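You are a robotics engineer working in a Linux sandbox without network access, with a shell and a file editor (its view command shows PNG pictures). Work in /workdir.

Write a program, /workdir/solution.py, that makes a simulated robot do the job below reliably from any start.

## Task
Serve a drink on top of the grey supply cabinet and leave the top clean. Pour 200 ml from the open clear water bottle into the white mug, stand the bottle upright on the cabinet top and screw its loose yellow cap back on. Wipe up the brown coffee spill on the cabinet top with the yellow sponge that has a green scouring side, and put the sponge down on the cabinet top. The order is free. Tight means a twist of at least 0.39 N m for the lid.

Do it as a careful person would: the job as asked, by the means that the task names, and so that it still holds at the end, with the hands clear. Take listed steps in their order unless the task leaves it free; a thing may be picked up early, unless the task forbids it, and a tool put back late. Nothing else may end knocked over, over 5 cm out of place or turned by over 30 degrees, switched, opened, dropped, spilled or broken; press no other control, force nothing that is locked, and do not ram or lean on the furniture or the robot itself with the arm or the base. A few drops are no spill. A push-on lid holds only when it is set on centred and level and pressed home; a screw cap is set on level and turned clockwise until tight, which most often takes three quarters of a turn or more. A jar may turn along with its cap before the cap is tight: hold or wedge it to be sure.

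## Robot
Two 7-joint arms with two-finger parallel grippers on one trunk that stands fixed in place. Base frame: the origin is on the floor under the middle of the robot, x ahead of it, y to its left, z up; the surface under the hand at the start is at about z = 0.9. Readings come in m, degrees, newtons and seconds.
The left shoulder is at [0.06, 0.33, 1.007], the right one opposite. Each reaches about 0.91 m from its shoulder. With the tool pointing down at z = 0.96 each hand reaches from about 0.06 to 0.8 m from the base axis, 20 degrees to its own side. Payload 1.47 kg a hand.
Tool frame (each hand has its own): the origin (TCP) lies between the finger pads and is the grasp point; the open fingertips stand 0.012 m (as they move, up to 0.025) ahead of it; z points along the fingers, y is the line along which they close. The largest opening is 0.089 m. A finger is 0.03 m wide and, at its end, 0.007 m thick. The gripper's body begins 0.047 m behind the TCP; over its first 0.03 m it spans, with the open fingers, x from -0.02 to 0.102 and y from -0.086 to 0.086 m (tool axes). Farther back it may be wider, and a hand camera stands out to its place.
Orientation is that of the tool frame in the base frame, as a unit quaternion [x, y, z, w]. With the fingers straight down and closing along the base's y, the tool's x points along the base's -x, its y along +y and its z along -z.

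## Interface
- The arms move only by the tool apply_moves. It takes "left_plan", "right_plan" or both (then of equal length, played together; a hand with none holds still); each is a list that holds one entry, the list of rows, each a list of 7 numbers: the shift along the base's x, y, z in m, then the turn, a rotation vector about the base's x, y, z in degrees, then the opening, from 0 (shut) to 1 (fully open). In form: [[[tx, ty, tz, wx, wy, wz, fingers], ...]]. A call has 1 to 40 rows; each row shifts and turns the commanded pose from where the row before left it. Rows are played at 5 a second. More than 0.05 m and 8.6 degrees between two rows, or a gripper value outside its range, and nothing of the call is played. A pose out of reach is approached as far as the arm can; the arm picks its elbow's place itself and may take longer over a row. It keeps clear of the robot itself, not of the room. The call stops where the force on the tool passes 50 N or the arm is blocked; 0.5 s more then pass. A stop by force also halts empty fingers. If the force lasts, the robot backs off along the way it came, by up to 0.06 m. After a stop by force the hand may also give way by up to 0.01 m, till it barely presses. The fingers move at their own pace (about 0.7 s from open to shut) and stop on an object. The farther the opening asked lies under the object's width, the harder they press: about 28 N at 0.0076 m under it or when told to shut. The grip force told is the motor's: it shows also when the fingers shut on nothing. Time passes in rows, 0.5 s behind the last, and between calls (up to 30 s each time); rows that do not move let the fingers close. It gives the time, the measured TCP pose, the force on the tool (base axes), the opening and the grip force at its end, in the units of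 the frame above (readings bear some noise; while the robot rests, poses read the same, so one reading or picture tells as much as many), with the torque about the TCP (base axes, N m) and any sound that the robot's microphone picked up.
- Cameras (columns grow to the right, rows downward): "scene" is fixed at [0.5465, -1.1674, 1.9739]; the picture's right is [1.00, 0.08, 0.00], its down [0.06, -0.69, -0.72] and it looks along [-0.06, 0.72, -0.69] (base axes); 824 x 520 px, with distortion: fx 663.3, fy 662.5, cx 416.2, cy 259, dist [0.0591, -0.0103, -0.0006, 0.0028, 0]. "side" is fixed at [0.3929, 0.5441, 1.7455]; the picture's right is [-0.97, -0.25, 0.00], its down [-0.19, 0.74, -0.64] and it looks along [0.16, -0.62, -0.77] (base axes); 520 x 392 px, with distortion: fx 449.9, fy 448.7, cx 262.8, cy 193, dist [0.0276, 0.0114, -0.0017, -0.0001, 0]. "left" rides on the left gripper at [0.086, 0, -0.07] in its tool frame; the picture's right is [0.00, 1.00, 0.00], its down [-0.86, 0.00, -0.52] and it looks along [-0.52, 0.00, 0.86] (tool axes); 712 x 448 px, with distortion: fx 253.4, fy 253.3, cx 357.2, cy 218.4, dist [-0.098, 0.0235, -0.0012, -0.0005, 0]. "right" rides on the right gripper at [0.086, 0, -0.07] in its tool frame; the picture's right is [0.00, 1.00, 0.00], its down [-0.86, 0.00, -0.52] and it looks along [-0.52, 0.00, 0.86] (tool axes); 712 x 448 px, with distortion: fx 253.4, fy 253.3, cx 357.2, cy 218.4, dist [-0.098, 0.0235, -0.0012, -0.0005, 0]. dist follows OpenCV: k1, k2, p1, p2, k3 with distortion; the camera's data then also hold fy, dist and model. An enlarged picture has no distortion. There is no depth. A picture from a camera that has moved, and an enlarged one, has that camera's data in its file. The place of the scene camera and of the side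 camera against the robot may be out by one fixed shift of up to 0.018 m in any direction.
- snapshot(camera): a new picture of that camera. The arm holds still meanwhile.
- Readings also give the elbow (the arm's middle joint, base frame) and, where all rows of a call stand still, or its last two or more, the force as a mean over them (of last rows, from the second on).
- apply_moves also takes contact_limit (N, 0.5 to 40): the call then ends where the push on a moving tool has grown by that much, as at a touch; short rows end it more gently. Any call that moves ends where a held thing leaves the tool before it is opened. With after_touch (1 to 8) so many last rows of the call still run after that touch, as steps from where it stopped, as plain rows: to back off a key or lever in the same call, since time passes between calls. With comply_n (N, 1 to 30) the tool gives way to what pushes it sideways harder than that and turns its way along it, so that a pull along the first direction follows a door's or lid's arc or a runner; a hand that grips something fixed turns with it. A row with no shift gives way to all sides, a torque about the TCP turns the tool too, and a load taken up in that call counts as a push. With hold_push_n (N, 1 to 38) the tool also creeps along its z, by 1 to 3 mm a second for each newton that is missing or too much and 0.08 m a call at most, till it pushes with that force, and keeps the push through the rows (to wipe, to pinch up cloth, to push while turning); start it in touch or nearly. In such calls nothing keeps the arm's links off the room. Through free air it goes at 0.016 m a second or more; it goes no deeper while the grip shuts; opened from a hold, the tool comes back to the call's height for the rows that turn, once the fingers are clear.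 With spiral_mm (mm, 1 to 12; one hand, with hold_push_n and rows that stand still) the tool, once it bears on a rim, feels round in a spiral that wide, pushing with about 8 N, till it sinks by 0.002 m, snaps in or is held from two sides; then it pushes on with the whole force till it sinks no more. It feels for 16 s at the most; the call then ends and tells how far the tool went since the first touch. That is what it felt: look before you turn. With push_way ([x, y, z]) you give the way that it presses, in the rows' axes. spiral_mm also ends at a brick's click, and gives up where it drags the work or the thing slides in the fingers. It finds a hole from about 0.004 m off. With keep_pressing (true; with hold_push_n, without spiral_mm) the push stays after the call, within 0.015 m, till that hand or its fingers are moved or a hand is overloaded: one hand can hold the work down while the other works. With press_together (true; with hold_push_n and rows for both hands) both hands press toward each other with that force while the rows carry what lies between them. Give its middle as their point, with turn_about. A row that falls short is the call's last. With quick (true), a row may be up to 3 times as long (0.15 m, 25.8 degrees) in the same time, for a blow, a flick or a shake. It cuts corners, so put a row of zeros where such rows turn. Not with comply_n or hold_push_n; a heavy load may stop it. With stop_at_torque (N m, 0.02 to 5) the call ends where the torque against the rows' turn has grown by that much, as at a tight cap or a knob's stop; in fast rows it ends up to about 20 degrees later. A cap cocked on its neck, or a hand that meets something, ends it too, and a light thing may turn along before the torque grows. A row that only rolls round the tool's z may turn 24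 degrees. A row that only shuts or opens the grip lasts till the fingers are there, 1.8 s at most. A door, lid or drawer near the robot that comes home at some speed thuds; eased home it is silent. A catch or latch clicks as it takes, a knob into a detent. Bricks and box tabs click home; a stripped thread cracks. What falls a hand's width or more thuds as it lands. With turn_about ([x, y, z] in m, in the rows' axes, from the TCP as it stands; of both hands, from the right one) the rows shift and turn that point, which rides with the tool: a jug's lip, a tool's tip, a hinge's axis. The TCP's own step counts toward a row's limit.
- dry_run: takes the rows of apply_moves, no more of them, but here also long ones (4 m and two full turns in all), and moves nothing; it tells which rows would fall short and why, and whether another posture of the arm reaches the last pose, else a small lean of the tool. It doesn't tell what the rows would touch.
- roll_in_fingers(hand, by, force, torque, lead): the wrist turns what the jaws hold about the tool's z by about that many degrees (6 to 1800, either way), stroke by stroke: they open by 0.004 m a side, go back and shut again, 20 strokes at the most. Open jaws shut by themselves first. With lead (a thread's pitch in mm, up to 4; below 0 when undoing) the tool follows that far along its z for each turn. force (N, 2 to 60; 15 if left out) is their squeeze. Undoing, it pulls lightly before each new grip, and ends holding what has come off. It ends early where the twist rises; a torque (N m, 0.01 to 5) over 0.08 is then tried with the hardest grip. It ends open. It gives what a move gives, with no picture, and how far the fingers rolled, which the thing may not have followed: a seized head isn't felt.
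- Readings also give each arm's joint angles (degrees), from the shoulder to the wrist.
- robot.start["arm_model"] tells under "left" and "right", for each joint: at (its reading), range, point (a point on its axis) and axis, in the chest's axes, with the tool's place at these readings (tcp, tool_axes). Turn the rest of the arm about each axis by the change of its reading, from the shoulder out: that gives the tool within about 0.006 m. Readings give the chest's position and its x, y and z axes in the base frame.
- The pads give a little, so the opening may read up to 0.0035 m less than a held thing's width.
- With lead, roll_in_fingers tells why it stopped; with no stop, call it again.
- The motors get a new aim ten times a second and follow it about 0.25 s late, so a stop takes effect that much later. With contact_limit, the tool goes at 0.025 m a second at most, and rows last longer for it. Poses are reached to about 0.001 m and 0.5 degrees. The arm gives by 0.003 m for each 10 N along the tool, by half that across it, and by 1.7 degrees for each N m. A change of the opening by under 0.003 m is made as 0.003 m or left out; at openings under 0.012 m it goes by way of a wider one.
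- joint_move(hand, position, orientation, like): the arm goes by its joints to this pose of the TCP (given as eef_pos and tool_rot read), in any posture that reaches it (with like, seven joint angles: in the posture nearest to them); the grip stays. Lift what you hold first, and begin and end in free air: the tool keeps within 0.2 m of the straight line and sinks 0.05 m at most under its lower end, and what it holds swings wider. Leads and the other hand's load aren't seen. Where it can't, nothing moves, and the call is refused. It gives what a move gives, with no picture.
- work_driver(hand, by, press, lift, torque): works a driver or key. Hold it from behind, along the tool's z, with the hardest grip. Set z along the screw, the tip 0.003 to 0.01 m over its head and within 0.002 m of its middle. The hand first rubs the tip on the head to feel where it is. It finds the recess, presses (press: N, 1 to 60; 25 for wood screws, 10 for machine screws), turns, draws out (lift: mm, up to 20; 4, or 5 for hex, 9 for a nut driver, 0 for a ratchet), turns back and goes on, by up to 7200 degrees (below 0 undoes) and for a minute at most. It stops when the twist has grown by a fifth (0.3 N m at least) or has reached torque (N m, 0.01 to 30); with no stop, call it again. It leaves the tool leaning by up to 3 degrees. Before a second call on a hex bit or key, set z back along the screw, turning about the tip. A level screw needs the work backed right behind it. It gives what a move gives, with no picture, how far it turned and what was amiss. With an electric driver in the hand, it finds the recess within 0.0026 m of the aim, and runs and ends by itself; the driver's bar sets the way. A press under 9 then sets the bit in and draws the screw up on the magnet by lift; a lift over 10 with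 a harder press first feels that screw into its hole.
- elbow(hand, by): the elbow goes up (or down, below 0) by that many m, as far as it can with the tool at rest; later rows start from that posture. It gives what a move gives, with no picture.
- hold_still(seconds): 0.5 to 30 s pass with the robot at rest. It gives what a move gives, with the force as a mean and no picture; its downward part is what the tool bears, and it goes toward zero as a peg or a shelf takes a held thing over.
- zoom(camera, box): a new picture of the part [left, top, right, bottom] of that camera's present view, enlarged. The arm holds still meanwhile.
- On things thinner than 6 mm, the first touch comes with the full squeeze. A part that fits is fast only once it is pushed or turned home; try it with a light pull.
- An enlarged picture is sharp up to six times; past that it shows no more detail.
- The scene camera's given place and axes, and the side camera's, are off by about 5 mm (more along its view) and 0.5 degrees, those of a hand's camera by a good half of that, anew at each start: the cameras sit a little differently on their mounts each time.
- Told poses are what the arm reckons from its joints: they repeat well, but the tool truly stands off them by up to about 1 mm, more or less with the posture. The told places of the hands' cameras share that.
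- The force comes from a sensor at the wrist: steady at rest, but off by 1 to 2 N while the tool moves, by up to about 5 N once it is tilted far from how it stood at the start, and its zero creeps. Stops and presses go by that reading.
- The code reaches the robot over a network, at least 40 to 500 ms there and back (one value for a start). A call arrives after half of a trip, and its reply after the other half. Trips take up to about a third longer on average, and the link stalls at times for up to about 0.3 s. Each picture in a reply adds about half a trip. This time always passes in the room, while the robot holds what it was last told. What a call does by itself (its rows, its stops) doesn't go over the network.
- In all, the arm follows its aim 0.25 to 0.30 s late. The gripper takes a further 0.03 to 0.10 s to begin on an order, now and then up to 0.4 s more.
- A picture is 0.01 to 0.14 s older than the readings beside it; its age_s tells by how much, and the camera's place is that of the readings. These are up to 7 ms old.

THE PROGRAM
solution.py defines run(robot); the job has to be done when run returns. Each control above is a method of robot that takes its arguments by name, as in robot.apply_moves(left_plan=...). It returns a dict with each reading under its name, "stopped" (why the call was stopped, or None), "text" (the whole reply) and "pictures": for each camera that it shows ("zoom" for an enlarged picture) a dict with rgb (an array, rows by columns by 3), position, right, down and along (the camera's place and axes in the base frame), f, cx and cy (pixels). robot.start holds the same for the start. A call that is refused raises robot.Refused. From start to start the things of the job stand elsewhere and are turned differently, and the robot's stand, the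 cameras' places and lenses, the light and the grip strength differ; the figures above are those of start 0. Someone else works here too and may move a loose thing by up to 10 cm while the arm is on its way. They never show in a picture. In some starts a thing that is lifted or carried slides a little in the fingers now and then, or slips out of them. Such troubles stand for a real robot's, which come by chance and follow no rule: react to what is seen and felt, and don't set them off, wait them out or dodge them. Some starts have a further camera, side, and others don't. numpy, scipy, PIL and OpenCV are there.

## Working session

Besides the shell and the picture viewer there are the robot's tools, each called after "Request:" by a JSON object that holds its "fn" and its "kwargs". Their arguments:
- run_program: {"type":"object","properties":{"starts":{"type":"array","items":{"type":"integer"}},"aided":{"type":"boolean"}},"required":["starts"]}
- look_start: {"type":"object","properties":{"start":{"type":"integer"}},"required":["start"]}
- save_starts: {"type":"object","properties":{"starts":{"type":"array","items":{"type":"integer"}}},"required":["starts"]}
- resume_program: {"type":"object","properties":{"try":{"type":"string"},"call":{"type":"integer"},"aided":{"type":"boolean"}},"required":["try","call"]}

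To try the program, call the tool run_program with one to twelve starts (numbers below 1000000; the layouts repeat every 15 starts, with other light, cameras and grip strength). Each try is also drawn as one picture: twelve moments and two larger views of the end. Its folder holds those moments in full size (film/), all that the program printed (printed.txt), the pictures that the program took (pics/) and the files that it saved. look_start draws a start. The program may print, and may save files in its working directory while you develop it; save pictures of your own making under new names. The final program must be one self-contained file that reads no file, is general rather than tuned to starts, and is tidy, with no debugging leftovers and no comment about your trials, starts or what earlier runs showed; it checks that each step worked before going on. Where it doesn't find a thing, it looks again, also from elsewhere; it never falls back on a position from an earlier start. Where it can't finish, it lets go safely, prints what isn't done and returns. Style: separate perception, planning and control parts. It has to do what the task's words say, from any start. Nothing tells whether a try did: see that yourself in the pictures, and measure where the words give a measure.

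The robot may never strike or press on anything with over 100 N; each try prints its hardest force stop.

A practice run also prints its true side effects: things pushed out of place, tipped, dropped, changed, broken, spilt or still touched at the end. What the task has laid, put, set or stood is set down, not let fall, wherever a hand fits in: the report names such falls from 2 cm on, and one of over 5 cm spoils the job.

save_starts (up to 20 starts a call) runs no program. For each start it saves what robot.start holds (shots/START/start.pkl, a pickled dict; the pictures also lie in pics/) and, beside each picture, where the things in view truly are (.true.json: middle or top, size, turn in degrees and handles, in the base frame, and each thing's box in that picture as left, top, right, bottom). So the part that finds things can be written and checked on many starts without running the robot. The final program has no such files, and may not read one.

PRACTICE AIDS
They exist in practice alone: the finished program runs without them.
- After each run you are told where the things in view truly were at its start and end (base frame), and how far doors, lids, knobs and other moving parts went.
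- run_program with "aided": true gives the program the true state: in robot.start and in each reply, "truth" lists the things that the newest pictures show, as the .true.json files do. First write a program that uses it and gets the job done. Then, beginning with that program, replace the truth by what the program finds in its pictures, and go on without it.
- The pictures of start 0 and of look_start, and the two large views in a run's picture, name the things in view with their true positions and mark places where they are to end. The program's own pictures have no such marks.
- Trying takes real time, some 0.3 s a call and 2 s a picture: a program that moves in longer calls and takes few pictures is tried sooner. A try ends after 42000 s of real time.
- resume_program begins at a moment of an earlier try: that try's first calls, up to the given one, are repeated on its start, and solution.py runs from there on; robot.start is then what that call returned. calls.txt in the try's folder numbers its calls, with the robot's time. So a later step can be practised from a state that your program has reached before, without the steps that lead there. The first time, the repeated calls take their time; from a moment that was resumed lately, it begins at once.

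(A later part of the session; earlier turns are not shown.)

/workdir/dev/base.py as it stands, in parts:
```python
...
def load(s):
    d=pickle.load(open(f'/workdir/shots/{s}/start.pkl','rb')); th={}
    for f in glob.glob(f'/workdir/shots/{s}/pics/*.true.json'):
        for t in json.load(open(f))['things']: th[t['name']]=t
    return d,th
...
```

View /workdir/view/a.png

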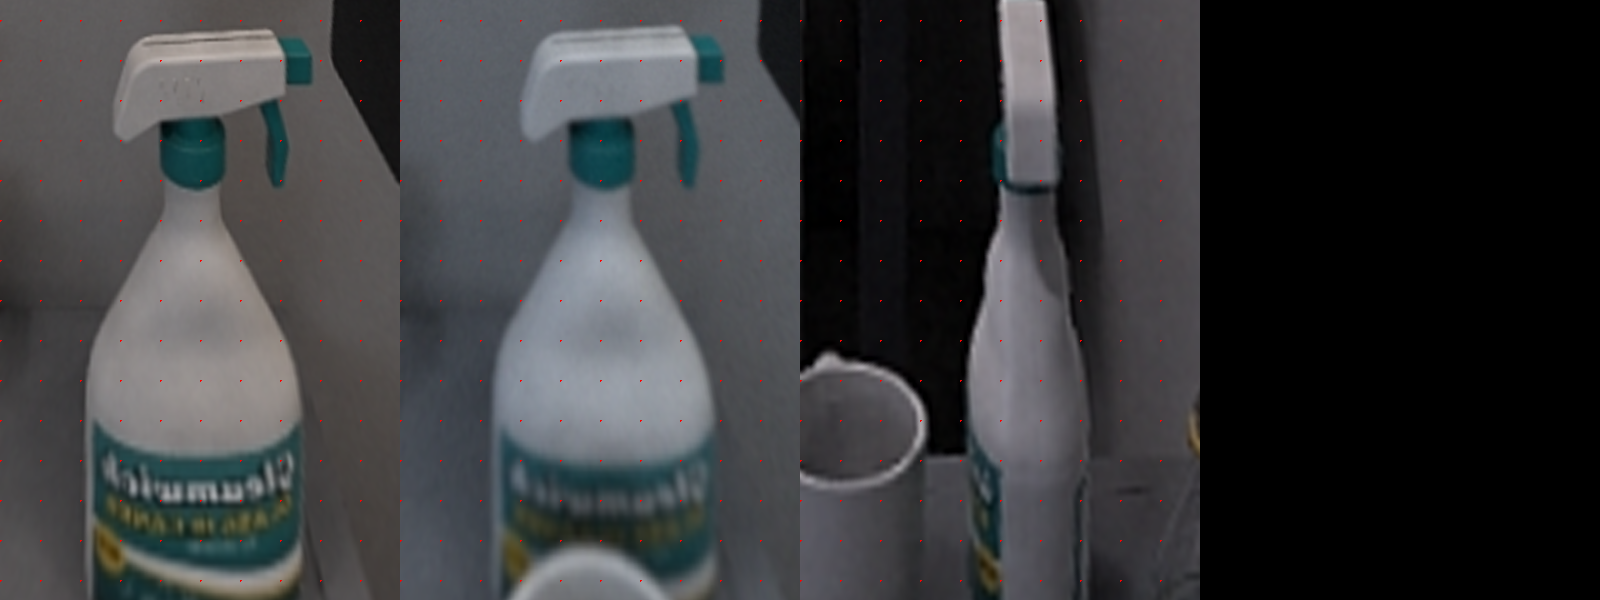

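```bash
cd /workdir; ls; ls dev data data/survey shots | head -120; cat dev/base.py
```

```text
data
dev
pics
runs
shots
solution.py
start0
view
data:
008
009
010
011
arm.pkl
survey

data/survey:
0
1
10
11
12
13
14
2
3
4
5
6
7
8
9

dev:
__pycache__
base.py
e1.py
e2.py
e3.py
e4.py
mont.py
summ.py

shots:
0
1
10
11
12
13
14
15
16
17
18
19
2
3
4
5
6
7
8
9
import numpy as np, cv2, pickle, json, glob
from scipy.spatial.transform import Rotation as Rot
UP=np.array([0,0,1.])
def unit(v): v=np.asarray(v,float); return v/np.linalg.norm(v)
def rot(axis,deg): return Rot.from_rotvec(unit(axis)*np.radians(deg)).as_matrix()
def heading(deg): return np.array([np.cos(np.radians(deg)),np.sin(np.radians(deg)),0.])
def frame(z,x):
    z=unit(z); x=unit(np.asarray(x,float)-z*np.dot(x,z)); return np.column_stack([x,np.cross(z,x),z])
def down(cam_az=180): return frame(-UP,heading(cam_az))
def side(az,pitch=0): return rot(heading(az+90),pitch)@frame(heading(az),UP)
class Kin:
    def __init__(s,m,chest):
        s.at=np.radians(m['at']); s.lim=np.radians(m['range']); s.pt=np.array(m['point'])+chest
        s.ax=np.array([unit(a) for a in m['axis']]); s.tcp=np.array(m['tcp'])+chest
        s.R0=Rot.from_matrix(np.array(m['tool_axes']).T).as_matrix()
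        s.K=np.array([np.cross(np.eye(3),a) for a in s.ax]); s.K2=s.K@s.K
    def fk(s,q):
        q=np.atleast_2d(q); n=len(q); d=q-s.at
        R=np.broadcast_to(np.eye(3),(n,3,3)); t=np.zeros((n,3)); P=np.empty((n,7,3)); A=np.empty((n,7,3))
        for i in range(7):
            P[:,i]=R@s.pt[i]+t; A[:,i]=R@s.ax[i]
            R=R@(np.eye(3)+np.sin(d[:,i,None,None])*s.K[i]+(1-np.cos(d[:,i,None,None]))*s.K2[i])
            t=P[:,i]-R@s.pt[i]
        return R@s.tcp+t,R@s.R0,P,A
    def ik(s,p,R,q,it=40,margin=0.1):
        q=np.array(np.atleast_2d(q),float)
        for _ in range(it):
            pp,RR,P,A=s.fk(q)
            e=np.concatenate([p-pp,0.3*Rot.from_matrix(R@RR.transpose(0,2,1)).as_rotvec()],1)
            if np.abs(e).max()<1e-4: break
            J=np.concatenate([np.cross(A,pp[:,None]-P),0.3*A],2).transpose(0,2,1)
            dq=(J.transpose(0,2,1)@np.linalg.solve(J@J.transpose(0,2,1)+2e-4*np.eye(6),e[...,None]))[...,0]
            dq*=np.minimum(1,0.4/(np.abs(dq).max(1,keepdims=True)+1e-9))
            q=np.clip(q+dq,s.lim[:,0]+margin,s.lim[:,1]-margin)
        return q,np.linalg.norm(e,axis=1)
def load(s):
    d=pickle.load(open(f'/workdir/shots/{s}/start.pkl','rb')); th={}
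    for f in glob.glob(f'/workdir/shots/{s}/pics/*.true.json'):
        for t in json.load(open(f))['things']: th[t['name']]=t
    return d,th
class Bot:
    def __init__(s,robot):
        s.r=robot; s.last=dict(robot.start); s.cmd={}; s.open={}; s.truth={}
        s.kin={h:Kin(robot.start['arm_model'][h],np.array([0,0,1.007])) for h in('left','right')} if 'arm_model' in robot.start else None
        s.note(robot.start)
        if 'right_eef_pos' not in s.last: s.call('hold_still',seconds=0.5)
        for h in('left','right'): s.sync(h); s.open[h]=min(1,s.width(h)/0.0887) if s.last[h+'_gripper_force']<5 else 0
    def note(s,r):
        s.last.update(r)
        for t in r.get('truth') or []: s.truth[t['name']]=t
        return r
    def pose(s,h): return np.array(s.last[h+'_eef_pos']),Rot.from_quat(s.last[h+'_tool_rot']).as_matrix()
    def q(s,h): return np.array(s.last[h+'_joint angles'])
    def width(s,h): return s.last[h+'_gripper_width']
    def sync(s,h): s.cmd[h]=s.pose(h)
    def call(s,name,**k): return s.note(getattr(s.r,name)(**k))
    def rows(s,h,poses,v=0.04,w=7,opening=None):
        p,R=s.pose(h); rows=[]
        if opening is not None: s.open[h]=opening
        for p1,R1 in poses:
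            dp=np.asarray(p1)-p; rv=np.degrees(Rot.from_matrix(R1@R.T).as_rotvec())
            n=max(1,int(np.ceil(max(np.linalg.norm(dp)/v,np.linalg.norm(rv)/w)-1e-6)))
            rows+=[[*map(float,dp/n),*map(float,rv/n),float(s.open[h])]]*n; p,R=np.asarray(p1),R1
        return rows
    def path(s,h,poses,v=0.04,w=7,opening=None,**k):
        rows=s.rows(h,poses,v,w,opening)
        for i in range(0,len(rows),40):
            r=s.call('apply_moves',**{h+'_plan':[rows[i:i+40]]},**k)
            if r['stopped']: print('STOP',h,r['stopped']); break
        return r
    def move(s,h,p,R=None,**k):
        R=s.pose(h)[1] if R is None else R
        r=s.path(h,[(p,R)],**k); pp,RR=s.pose(h)
        print(h,'t',r['t'],'at',pp,'err %.4f %.2f'%(np.linalg.norm(pp-p),np.degrees(Rot.from_matrix(RR@R.T).magnitude())),s.q(h),'F',r[h+'_force'])
        return r
    def grip(s,h,o,n=1):
        s.open[h]=o; r=s.call('apply_moves',**{h+'_plan':[[[0,0,0,0,0,0,o]]*n]}); print(h,'grip',o,s.width(h),r[h+'_gripper_force']); return r
    def jmove(s,h,p,R,like=None):
        k={} if like is None else dict(like=[float(a) for a in like])
        r=s.call('joint_move',hand=h,position=[float(a) for a in p],orientation=[float(a) for a in Rot.from_matrix(R).as_quat()],**k); print(h,'jmove',r['t'],s.q(h),r['stopped']); return r
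    def weigh(s,h,sec=3):
        r=s.call('hold_still',seconds=sec); return np.array(r[h+'_mean force'])
    def snap(s,c): return s.call('snapshot',camera=c)['pictures'][c]
    def zoom_at(s,c,p,size,pic=None):
        pic=pic or s.r.start['pictures'].get(c) or load(s.seed)[0]['pictures'][c]
        if c in('left','right'):
            tp,R=s.pose(c); pos=tp+R@[0.086,0,-0.07]; ax=np.array([R@[0,1,0],R@[-0.857,0,-0.516],R@[-0.516,0,0.857]])
        else: pos=pic['position']; ax=np.array([pic['right'],pic['down'],pic['along']])
        x=ax@(np.asarray(p)-pos); a=x[:2]/x[2]; r2=a@a; a=a*(1+pic['dist'][0]*r2+pic['dist'][1]*r2*r2)
        u,v=a*pic['f']+[pic['cx'],pic['cy']]; k=size/2/x[2]*pic['f']; H,W=pic['rgb'].shape[:2]
        return s.call('zoom',camera=c,box=[int(max(0,u-k)),int(max(0,v-k)),int(min(W,u+k)),int(min(H,v+k))])['pictures']['zoom']
def loadpic(png):
    d=json.load(open(png[:-4]+'.json')); d={k:(np.array(v) if isinstance(v,list) else v) for k,v in d.items()}
    d['rgb']=cv2.imread(png)[:,:,::-1].copy(); return d
def proj(pic,P):
    ax=np.array([pic['right'],pic['down'],pic['along']]); x=(np.atleast_2d(P)-pic['position'])@ax.T; a=x[:,:2]/x[:,2:]
    if 'dist' in pic:
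        k1,k2,p1,p2,k3=pic['dist']; r2=(a*a).sum(1); u,v=a.T; g=1+k1*r2+k2*r2*r2
        a=np.c_[u*g+2*p1*u*v+p2*(r2+2*u*u),v*g+p1*(r2+2*v*v)+2*p2*u*v]
    return a*[pic['f'],pic.get('fy',pic['f'])]+[pic['cx'],pic['cy']]
```

```bash
cd /workdir; cat solution.py; cat dev/summ.py; python dev/summ.py; ls data/survey/0; cat dev/mont.py
```

```text
import sys; sys.path.insert(0,'/workdir/dev')
from base import *
np.set_printoptions(precision=3,suppress=True,linewidth=200)
def run(robot):
    b=Bot(robot); log=[]
    def z(c,p,s):
        pic=b.zoom_at(c,p,s); log.append((pic,b.q('left'),b.pose('left'),b.width('left')))
    b.move('left',[0.36,0.2,1.2],down(180))
    b.move('right',[0.33,-0.3,1.3]); b.move('right',[0.36,-0.2,1.22],side(90,-20))
    p=b.pose('left')[0]
    z('right',p+UP*0.07,0.22); z('right',p+UP*0.2+[-0.1,0,0],0.5);z('side',p+UP*0.2+[-0.1,0,0],0.5)
    b.move('left',p,down(270)); z('right',p+UP*0.07,0.22)
    b.grip('left',0.5,2); z('right',p+UP*0.07,0.22)
    z('scene',p+UP*0.2+[-0.1,0,0],0.5)
    pickle.dump(log,open('arm.pkl','wb'))
import pickle,json,glob,numpy as np,cv2,sys
for s in range(20):
    d=pickle.load(open(f'shots/{s}/start.pkl','rb'))
    th={}
    for f in glob.glob(f'shots/{s}/pics/*.true.json'):
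        for t in json.load(open(f))['things']: th[t['name']]=t
    print('==',s,list(d['pictures']),d['left_eef_pos'],d['right_eef_pos'],d['chest position'], d['pictures']['scene']['position'])
    for n,t in sorted(th.items()):
        if 'trigger' in n: continue
        print('   ',n,t.get('centre',t.get('top')),t.get('size'),t.get('yaw'),t.get('tilt',''),t.get('foot_top_z',t.get('top_z')))
== 0 ['scene', 'right', 'left', 'side'] [0.3456, 0.1844, 1.224] [0.3714, -0.1231, 1.2242] [-0.0, -0.0, 1.007] [ 0.5465 -1.1674  1.9739]
    dust cloth [0.519, -0.349, 0.903] None None  0.905
    lid [0.43, -0.12, 0.906] [0.032, 0.032, 0.013] 90.0 0 [0.9, 0.913]
    mug [0.527, 0.111, 0.947] [0.116, 0.078, 0.095] 98.0 0 [0.9, 0.995]
    sponge [0.397, 0.094, 0.916] None None  0.932
    spray bottle [0.62, 0.11, 1.035] [0.111, 0.058, 0.27] -90.0 0 [0.9, 1.17]
    supply cabinet top [0.523, -0.18, 0.9] [0.74, 0.44] -90.0  None
    water bottle [0.696, -0.046, 1.006] [0.064, 0.064, 0.213] 36.0 0 [0.9, 1.113]
== 1 ['scene', 'right', 'left', 'side'] [0.364, 0.1441, 1.2242] [0.2926, -0.13, 1.311] [-0.0, -0.0001, 1.0069] [ 0.6226 -0.9698  1.6347]
    lid [0.43, -0.12, 0.906] [0.032, 0.032, 0.013] 90.0 0 [0.9, 0.913]
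    mug [0.501, 0.105, 0.947] [0.116, 0.078, 0.095] 88.0 0 [0.9, 0.995]
    sponge [0.4, 0.11, 0.916] None None  0.932
    spray bottle [0.62, 0.11, 1.035] [0.111, 0.058, 0.27] -90.0 0 [0.9, 1.17]
    supply cabinet top [0.523, -0.18, 0.9] [0.74, 0.44] -90.0  None
    water bottle [0.537, -0.092, 1.006] [0.064, 0.064, 0.213] 162.0 0 [0.9, 1.113]
== 2 ['scene', 'right', 'left', 'side'] [0.3612, 0.1521, 1.2483] [0.3582, -0.1595, 1.2241] [-0.0, -0.0001, 1.0072] [ 0.5693 -0.9363  1.6968]
    dust cloth [0.519, -0.349, 0.903] None None  0.905
    lid [0.43, -0.12, 0.906] [0.032, 0.032, 0.013] 90.0 0 [0.9, 0.913]
    mug [0.576, -0.058, 0.947] [0.116, 0.078, 0.095] 93.0 0 [0.9, 0.995]
    sponge [0.388, 0.1, 0.916] None None  0.932
    spray bottle [0.62, 0.11, 1.035] [0.111, 0.058, 0.27] -90.0 0 [0.9, 1.17]
    supply cabinet top [0.523, -0.18, 0.9] [0.74, 0.44] -90.0  None
    water bottle [0.691, -0.049, 1.006] [0.064, 0.064, 0.213] 106.0 0 [0.9, 1.113]
== 3 ['scene', 'right', 'left', 'side'] [0.3039, 0.1009, 1.2661] [0.3319, -0.2077, 1.2858] [0.0001, -0.0, 1.007] [ 0.059  -0.8078  1.6873]
    lid [0.48, -0.12, 0.906] [0.032, 0.032, 0.013] 90.0 0 [0.9, 0.913]
    mug [0.711, -0.028, 0.947] [0.116, 0.078, 0.095] 79.0 0 [0.9, 0.995]
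    sponge [0.449, 0.095, 0.916] None None  0.932
    supply cabinet top [0.573, -0.18, 0.9] [0.74, 0.44] -90.0  None
    water bottle [0.559, -0.098, 1.006] [0.064, 0.064, 0.213] -87.0 0 [0.9, 1.113]
== 4 ['scene', 'right', 'left', 'side'] [0.3685, 0.1309, 1.2244] [0.2854, -0.1466, 1.3012] [0.0001, -0.0, 1.0071] [ 0.3475 -0.8731  1.7595]
    lid [0.48, -0.12, 0.906] [0.032, 0.032, 0.013] 90.0 0 [0.9, 0.913]
    mug [0.737, -0.064, 0.947] [0.116, 0.078, 0.095] 7.0 0 [0.9, 0.995]
    sponge [0.449, 0.124, 0.916] None None  0.932
    spray bottle [0.67, 0.11, 1.035] [0.111, 0.058, 0.27] -90.0 0 [0.9, 1.17]
    supply cabinet top [0.573, -0.18, 0.9] [0.74, 0.44] -90.0  None
    water bottle [0.556, -0.09, 1.006] [0.064, 0.064, 0.213] -102.0 0 [0.9, 1.113]
== 5 ['scene', 'right', 'left', 'side'] [0.309, 0.0835, 1.2517] [0.2742, -0.1652, 1.2973] [0.0001, -0.0001, 1.0069] [ 0.3585 -0.7911  1.8913]
    lid [0.43, -0.17, 0.906] [0.032, 0.032, 0.013] 90.0 0 [0.9, 0.913]
    mug [0.53, -0.012, 0.947] [0.116, 0.078, 0.095] 90.0 0 [0.9, 0.995]
    sponge [0.381, 0.065, 0.916] None None  0.932
    spray bottle [0.62, 0.06, 1.035] [0.111, 0.058, 0.27] -90.0 0 [0.9, 1.17]
    supply cabinet top [0.523, -0.23, 0.9] [0.74, 0.44] -90.0  None
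    water bottle [0.555, -0.19, 1.006] [0.064, 0.064, 0.213] 52.0 0 [0.9, 1.113]
== 6 ['scene', 'right', 'left', 'side'] [0.3661, 0.1394, 1.2238] [0.2645, -0.1799, 1.298] [-0.0001, 0.0, 1.0071] [0.533 0.555 1.73 ]
    lid [0.43, -0.12, 0.906] [0.032, 0.032, 0.013] 90.0 0 [0.9, 0.913]
    mug [0.682, -0.044, 0.947] [0.116, 0.078, 0.095] -95.0 0 [0.9, 0.995]
    sponge [0.4, 0.11, 0.916] None None  0.932
    spray bottle [0.62, 0.11, 1.035] [0.111, 0.058, 0.27] -90.0 0 [0.9, 1.17]
    supply cabinet top [0.523, -0.18, 0.9] [0.74, 0.44] -90.0  None
    water bottle [0.513, -0.129, 1.006] [0.064, 0.064, 0.213] 38.0 0 [0.9, 1.113]
== 7 ['scene', 'right', 'left', 'side'] [0.3612, 0.1516, 1.2502] [0.3566, -0.1627, 1.247] [-0.0002, 0.0, 1.0068] [0.5454 0.614  1.6478]
    dust cloth [0.519, -0.349, 0.903] None None  0.905
    lid [0.43, -0.12, 0.906] [0.032, 0.032, 0.013] 90.0 0 [0.9, 0.913]
    mug [0.56, -0.03, 0.947] [0.116, 0.078, 0.095] -57.0 0 [0.9, 0.995]
    sponge [0.406, 0.1, 0.916] None None  0.932
    spray bottle [0.62, 0.11, 1.035] [0.111, 0.058, 0.27] -90.0 0 [0.9, 1.17]
    supply cabinet top [0.523, -0.18, 0.9] [0.74, 0.44] -90.0  None
    water bottle [0.677, -0.079, 1.006] [0.064, 0.064, 0.213] -11.0 0 [0.9, 1.113]
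== 8 ['scene', 'right', 'left', 'side'] [0.5004, 0.056, 1.2239] [0.3227, -0.222, 1.2725] [0.0001, 0.0002, 1.0071] [0.034  0.3226 1.8382]
    lid [0.43, -0.17, 0.906] [0.032, 0.032, 0.013] 90.0 0 [0.9, 0.913]
    mug [0.68, -0.098, 0.947] [0.116, 0.078, 0.095] -85.0 0 [0.9, 0.995]
    sponge [0.394, 0.064, 0.916] None None  0.932
    spray bottle [0.62, 0.06, 1.035] [0.111, 0.058, 0.27] -90.0 0 [0.9, 1.17]
    supply cabinet top [0.523, -0.23, 0.9] [0.74, 0.44] -90.0  None
    water bottle [0.333, -0.136, 1.006] [0.064, 0.064, 0.213] -175.0 0 [0.9, 1.113]
== 9 ['scene', 'right', 'left', 'side'] [0.3644, 0.1436, 1.2499] [0.2751, -0.1645, 1.3008] [-0.0, 0.0, 1.007] [ 0.0876 -0.7458  1.7703]
    lid [0.48, -0.12, 0.906] [0.032, 0.032, 0.013] 90.0 0 [0.9, 0.913]
    mug [0.58, 0.038, 0.947] [0.116, 0.078, 0.095] 90.0 0 [0.9, 0.995]
    sponge [0.45, 0.11, 0.916] None None  0.932
    spray bottle [0.67, 0.11, 1.035] [0.111, 0.058, 0.27] -90.0 0 [0.9, 1.17]
    supply cabinet top [0.573, -0.18, 0.9] [0.74, 0.44] -90.0  None
    water bottle [0.634, -0.135, 1.006] [0.064, 0.064, 0.213] -112.0 0 [0.9, 1.113]
== 10 ['scene', 'right', 'left', 'side'] [0.3695, 0.132, 1.2239] [0.2772, -0.1599, 1.2867] [-0.0001, 0.0001, 1.0069] [ 0.3788 -0.8005  1.8882]
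    lid [0.43, -0.17, 0.906] [0.032, 0.032, 0.013] 90.0 0 [0.9, 0.913]
    mug [0.52, 0.087, 0.947] [0.116, 0.078, 0.095] 92.0 0 [0.9, 0.995]
    sponge [0.4, 0.06, 0.916] None None  0.932
    spray bottle [0.62, 0.06, 1.035] [0.111, 0.058, 0.27] -90.0 0 [0.9, 1.17]
    supply cabinet top [0.523, -0.23, 0.9] [0.74, 0.44] -90.0  None
    water bottle [0.698, -0.164, 1.006] [0.064, 0.064, 0.213] -178.0 0 [0.9, 1.113]
== 11 ['scene', 'right', 'left', 'side'] [0.3737, 0.1171, 1.224] [0.3622, -0.1489, 1.2239] [0.0, -0.0, 1.0071] [ 0.5416 -0.9116  1.6665]
    dust cloth [0.519, -0.299, 0.903] None None  0.905
    lid [0.43, -0.07, 0.906] [0.032, 0.032, 0.013] 90.0 0 [0.9, 0.913]
    mug [0.6, 0.035, 0.947] [0.116, 0.078, 0.095] 161.0 0 [0.9, 0.995]
    sponge [0.4, 0.16, 0.916] None None  0.932
    spray bottle [0.62, 0.16, 1.035] [0.111, 0.058, 0.27] -90.0 0 [0.9, 1.17]
    supply cabinet top [0.523, -0.13, 0.9] [0.74, 0.44] -90.0  None
    water bottle [0.503, -0.09, 1.006] [0.064, 0.064, 0.213] 70.0 0 [0.9, 1.113]
== 12 ['scene', 'right', 'left', 'side'] [0.3801, 0.0911, 1.2243] [0.2871, -0.1425, 1.3061] [0.0002, 0.0001, 1.0069] [ 0.3083 -0.7641  1.9005]
    lid [0.43, -0.12, 0.906] [0.032, 0.032, 0.013] 90.0 0 [0.9, 0.913]
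    mug [0.53, 0.038, 0.947] [0.116, 0.078, 0.095] 90.0 0 [0.9, 0.995]
    sponge [0.393, 0.111, 0.916] None None  0.932
    spray bottle [0.62, 0.11, 1.035] [0.111, 0.058, 0.27] -90.0 0 [0.9, 1.17]
    supply cabinet top [0.523, -0.18, 0.9] [0.74, 0.44] -90.0  None
    water bottle [0.345, -0.142, 1.006] [0.064, 0.064, 0.213] -7.0 0 [0.9, 1.113]
== 13 ['scene', 'right', 'left', 'side'] [0.3089, 0.084, 1.2473] [0.3336, -0.2041, 1.2824] [0.0002, 0.0, 1.007] [0.1421 0.5477 1.657 ]
    dust cloth [0.519, -0.349, 0.903] None None  0.905
    lid [0.43, -0.12, 0.906] [0.032, 0.032, 0.013] 90.0 0 [0.9, 0.913]
    mug [0.53, 0.038, 0.947] [0.116, 0.078, 0.095] 90.0 0 [0.9, 0.995]
    sponge [0.412, 0.122, 0.916] None None  0.932
    spray bottle [0.62, 0.11, 1.035] [0.111, 0.058, 0.27] -90.0 0 [0.9, 1.17]
    supply cabinet top [0.523, -0.18, 0.9] [0.74, 0.44] -90.0  None
    water bottle [0.556, -0.106, 1.006] [0.064, 0.064, 0.213] -115.0 0 [0.9, 1.113]
== 14 ['scene', 'right', 'left', 'side'] [0.3792, 0.0977, 1.224] [0.2777, -0.159, 1.3164] [-0.0002, 0.0001, 1.0071] [ 0.3479 -0.9384  1.7303]
    lid [0.43, -0.12, 0.906] [0.032, 0.032, 0.013] 90.0 0 [0.9, 0.913]
    mug [0.53, 0.038, 0.947] [0.116, 0.078, 0.095] 90.0 0 [0.9, 0.995]
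    sponge [0.4, 0.11, 0.916] None None  0.932
    spray bottle [0.62, 0.11, 1.035] [0.111, 0.058, 0.27] -90.0 0 [0.9, 1.17]
    supply cabinet top [0.523, -0.18, 0.9] [0.74, 0.44] -90.0  None
    water bottle [0.355, -0.086, 1.006] [0.064, 0.064, 0.213] 91.0 0 [0.9, 1.113]
== 15 ['scene', 'right', 'left', 'side'] [0.2954, 0.124, 1.2689] [0.2863, -0.1435, 1.2904] [-0.0001, 0.0, 1.007] [ 0.1513 -0.8383  1.7463]
    lid [0.43, -0.12, 0.906] [0.032, 0.032, 0.013] 90.0 0 [0.9, 0.913]
    mug [0.527, 0.111, 0.947] [0.116, 0.078, 0.095] 98.0 0 [0.9, 0.995]
    sponge [0.397, 0.094, 0.916] None None  0.932
    spray bottle [0.62, 0.11, 1.035] [0.111, 0.058, 0.27] -90.0 0 [0.9, 1.17]
    supply cabinet top [0.523, -0.18, 0.9] [0.74, 0.44] -90.0  None
    water bottle [0.696, -0.046, 1.006] [0.064, 0.064, 0.213] 36.0 0 [0.9, 1.113]
== 16 ['scene', 'right', 'left', 'side'] [0.3055, 0.097, 1.2481] [0.3422, -0.1899, 1.2239] [-0.0001, -0.0001, 1.0069] [0.4219 0.5085 1.7873]
    dust cloth [0.519, -0.349, 0.903] None None  0.905
    lid [0.43, -0.12, 0.906] [0.032, 0.032, 0.013] 90.0 0 [0.9, 0.913]
    mug [0.501, 0.105, 0.947] [0.116, 0.078, 0.095] 88.0 0 [0.9, 0.995]
    sponge [0.4, 0.11, 0.916] None None  0.932
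    spray bottle [0.62, 0.11, 1.035] [0.111, 0.058, 0.27] -90.0 0 [0.9, 1.17]
    supply cabinet top [0.523, -0.18, 0.9] [0.74, 0.44] -90.0  None
    water bottle [0.537, -0.092, 1.006] [0.064, 0.064, 0.213] 162.0 0 [0.9, 1.113]
== 17 ['scene', 'right', 'left', 'side'] [0.3058, 0.0956, 1.2528] [0.2905, -0.1353, 1.2877] [0.0, 0.0, 1.0068] [ 0.4879 -1.0894  2.0614]
    lid [0.43, -0.12, 0.906] [0.032, 0.032, 0.013] 90.0 0 [0.9, 0.913]
    mug [0.576, -0.058, 0.947] [0.116, 0.078, 0.095] 93.0 0 [0.9, 0.995]
    sponge [0.388, 0.1, 0.916] None None  0.932
    spray bottle [0.62, 0.11, 1.035] [0.111, 0.058, 0.27] -90.0 0 [0.9, 1.17]
    supply cabinet top [0.523, -0.18, 0.9] [0.74, 0.44] -90.0  None
    water bottle [0.691, -0.049, 1.006] [0.064, 0.064, 0.213] 106.0 0 [0.9, 1.113]
== 18 ['scene', 'right', 'left', 'side'] [0.297, 0.1214, 1.3] [0.2711, -0.1711, 1.2898] [-0.0001, -0.0001, 1.0071] [ 0.082  -0.7191  1.7895]
    lid [0.48, -0.12, 0.906] [0.032, 0.032, 0.013] 90.0 0 [0.9, 0.913]
    mug [0.711, -0.028, 0.947] [0.116, 0.078, 0.095] 79.0 0 [0.9, 0.995]
    sponge [0.449, 0.095, 0.916] None None  0.932
    supply cabinet top [0.573, -0.18, 0.9] [0.74, 0.44] -90.0  None
    water bottle [0.559, -0.098, 1.006] [0.064, 0.064, 0.213] -87.0 0 [0.9, 1.113]
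== 19 ['scene', 'right', 'left', 'side'] [0.3722, 0.1215, 1.2242] [0.3406, -0.1944, 1.2239] [-0.0, -0.0, 1.0071] [ 0.4441 -0.9844  1.6308]
    dust cloth [0.569, -0.349, 0.903] None None  0.905
    lid [0.48, -0.12, 0.906] [0.032, 0.032, 0.013] 90.0 0 [0.9, 0.913]
    mug [0.737, -0.064, 0.947] [0.116, 0.078, 0.095] 7.0 0 [0.9, 0.995]
    sponge [0.449, 0.124, 0.916] None None  0.932
    spray bottle [0.67, 0.11, 1.035] [0.111, 0.058, 0.27] -90.0 0 [0.9, 1.17]
    supply cabinet top [0.573, -0.18, 0.9] [0.74, 0.44] -90.0  None
    water bottle [0.556, -0.09, 1.006] [0.064, 0.064, 0.213] -102.0 0 [0.9, 1.113]
000_left.json
000_left.png
000_right.json
000_right.png
000_scene.json
000_scene.png
000_side.json
000_side.png
002_left.json
002_left.png
003_right.json
003_right.png
005_right.json
005_right.png
008_left.json
008_left.png
import sys,cv2,numpy as np
def mont(ims,cols,out,w=None):
    if w: ims=[cv2.resize(i,(w,int(i.shape[0]*w/i.shape[1])),interpolation=cv2.INTER_AREA if w<i.shape[1] else cv2.INTER_CUBIC) for i in ims]
    H=max(i.shape[0] for i in ims);W=max(i.shape[1] for i in ims)
    rows=(len(ims)+cols-1)//cols
    M=np.zeros((rows*H,cols*W,3),np.uint8)
    for k,i in enumerate(ims):
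        M[k//cols*H:k//cols*H+i.shape[0],k%cols*W:k%cols*W+i.shape[1]]=i
    cv2.imwrite(out,M)
if __name__=='__main__':
    out,cols,w=sys.argv[1],int(sys.argv[2]),int(sys.argv[3])
    ims=[]
    for f in sys.argv[4:]:
        i=cv2.imread(f)
        if w: i=cv2.resize(i,(w,int(i.shape[0]*w/i.shape[1])),interpolation=cv2.INTER_AREA if w<i.shape[1] else cv2.INTER_CUBIC)
        cv2.putText(i,f[-34:],(3,12),0,0.4,(0,255,255),1); ims.append(i)
    mont(ims,cols,out)
```

```bash
cd /workdir; python dev/mont.py view/a.png 2 700 data/survey/2/002_left.png data/survey/2/003_right.png data/survey/2/005_right.png data/survey/2/008_left.png data/survey/2/000_scene.png data/survey/2/000_right.png; cat data/survey/2/002_left.json; python - <<'E'
import pickle
d=pickle.load(open('shots/2/start.pkl','rb'))
print(d.keys()); print(d['arm_model']); print({k:(v if k!='rgb' else v.shape) for k,v in d['pictures']['left'].items()})
E
```

```text
{"position": [0.2771, 0.2293, 1.3322], "right": [0.0007, 1.0, -0.0], "down": [0.6671, -0.0004, 0.7449], "along": [0.7449, -0.0005, -0.6671], "f": 253.4, "cx": 357.2, "cy": 218.4, "fy": 253.3, "dist": [-0.098, 0.0235, -0.0012, -0.0005, 0], "model": "radial", "age_s": 0.016}dict_keys(['stopped', 'text', 't', 'left_eef_pos', 'left_tool_rot', 'left_force', 'left_ft_torque', 'left_gripper_width', 'left_gripper_force', 'left_joint angles', 'left_elbow', 'right_eef_pos', 'right_tool_rot', 'right_force', 'right_ft_torque', 'right_gripper_width', 'right_gripper_force', 'right_joint angles', 'right_elbow', 'chest position', 'chest axes', 'pictures', 'arm_model'])
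{'left': {'at': [73.47, -17.44, -30.77, 83.64, -9.45, 111.22, -139.52], 'range': [[-175.0, 175.0], [-116.0, 118.0], [-175.0, 175.0], [-3.0, 181.0], [-175.0, 175.0], [-95.0, 178.0], [-175.0, 175.0]], 'point': [[0.06, 0.33, 0.0], [0.06, 0.33, 0.0], [0.035, 0.4142, 0.2795], [0.073, 0.3806, 0.2931], [0.3033, 0.2011, 0.4882], [0.3033, 0.2011, 0.4882], [0.3611, 0.1518, 0.3912]], 'axis': [[0.0, 0.0, -1.0], [0.9587, 0.2845, 0.0], [0.0852, -0.2873, -0.954], [0.6849, 0.7123, -0.1533], [-0.7097, 0.6046, -0.3616], [0.6486, 0.7612, -0.0003], [0.0004, 0.0, 1.0]], 'slides': [False, False, False, False, False, False, False], 'tcp': [0.3611, 0.1518, 0.2414], 'tool_axes': [[-1.0, -0.0009, 0.0004], [-0.0009, 1.0, 0.0], [-0.0004, 0.0, -1.0]]}, 'right': {'at': [67.65, -21.0, -26.22, 91.75, -9.6, 107.02, -139.87], 'range': [[-175.0, 175.0], [-116.0, 118.0], [-175.0, 175.0], [-3.0, 181.0], [-175.0, 175.0], [-95.0, 178.0], [-175.0, 175.0]], 'point': [[0.06, -0.33, 0.0], [0.06, -0.33, 0.0], [0.0201, -0.4271, 0.2735], [0.0583, -0.3953, 0.2904], [0.2998, -0.2084, 0.4638], [0.2998, -0.2084, 0.4638], [0.358, -0.1595, 0.3668]], 'axis': [[0.0, 0.0, 1.0], [-0.9249, 0.3802, 0.0], [-0.1362, -0.3314, 0.9336], [-0.6729, 0.7226, 0.1583], [0.7309, 0.6164, 0.2928], [-0.6444, 0.7647, -0.0012], [0.0008, -0.0009, -1.0]], 'slides': [False, False, False, False, False, False, False], 'tcp': [0.3581, -0.1596, 0.217], 'tool_axes': [[-1.0, 0.0002, -0.0008], [0.0002, 1.0, -0.0009], [0.0008, -0.0009, -1.0]]}}
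{'position': array([0.2751, 0.1514, 1.3187]), 'right': array([-5.0e-04,  1.0e+00, -1.7e-03]), 'down': array([0.8568, 0.0013, 0.5157]), 'along': array([ 0.5157, -0.0012, -0.8568]), 'f': 253.4, 'cx': 357.2, 'cy': 218.4, 'fy': 253.3, 'dist': array([-0.098 ,  0.0235, -0.0012, -0.0005,  0.    ]), 'model': 'radial', 'age_s': 0.045, 'rgb': (448, 712, 3)}
```

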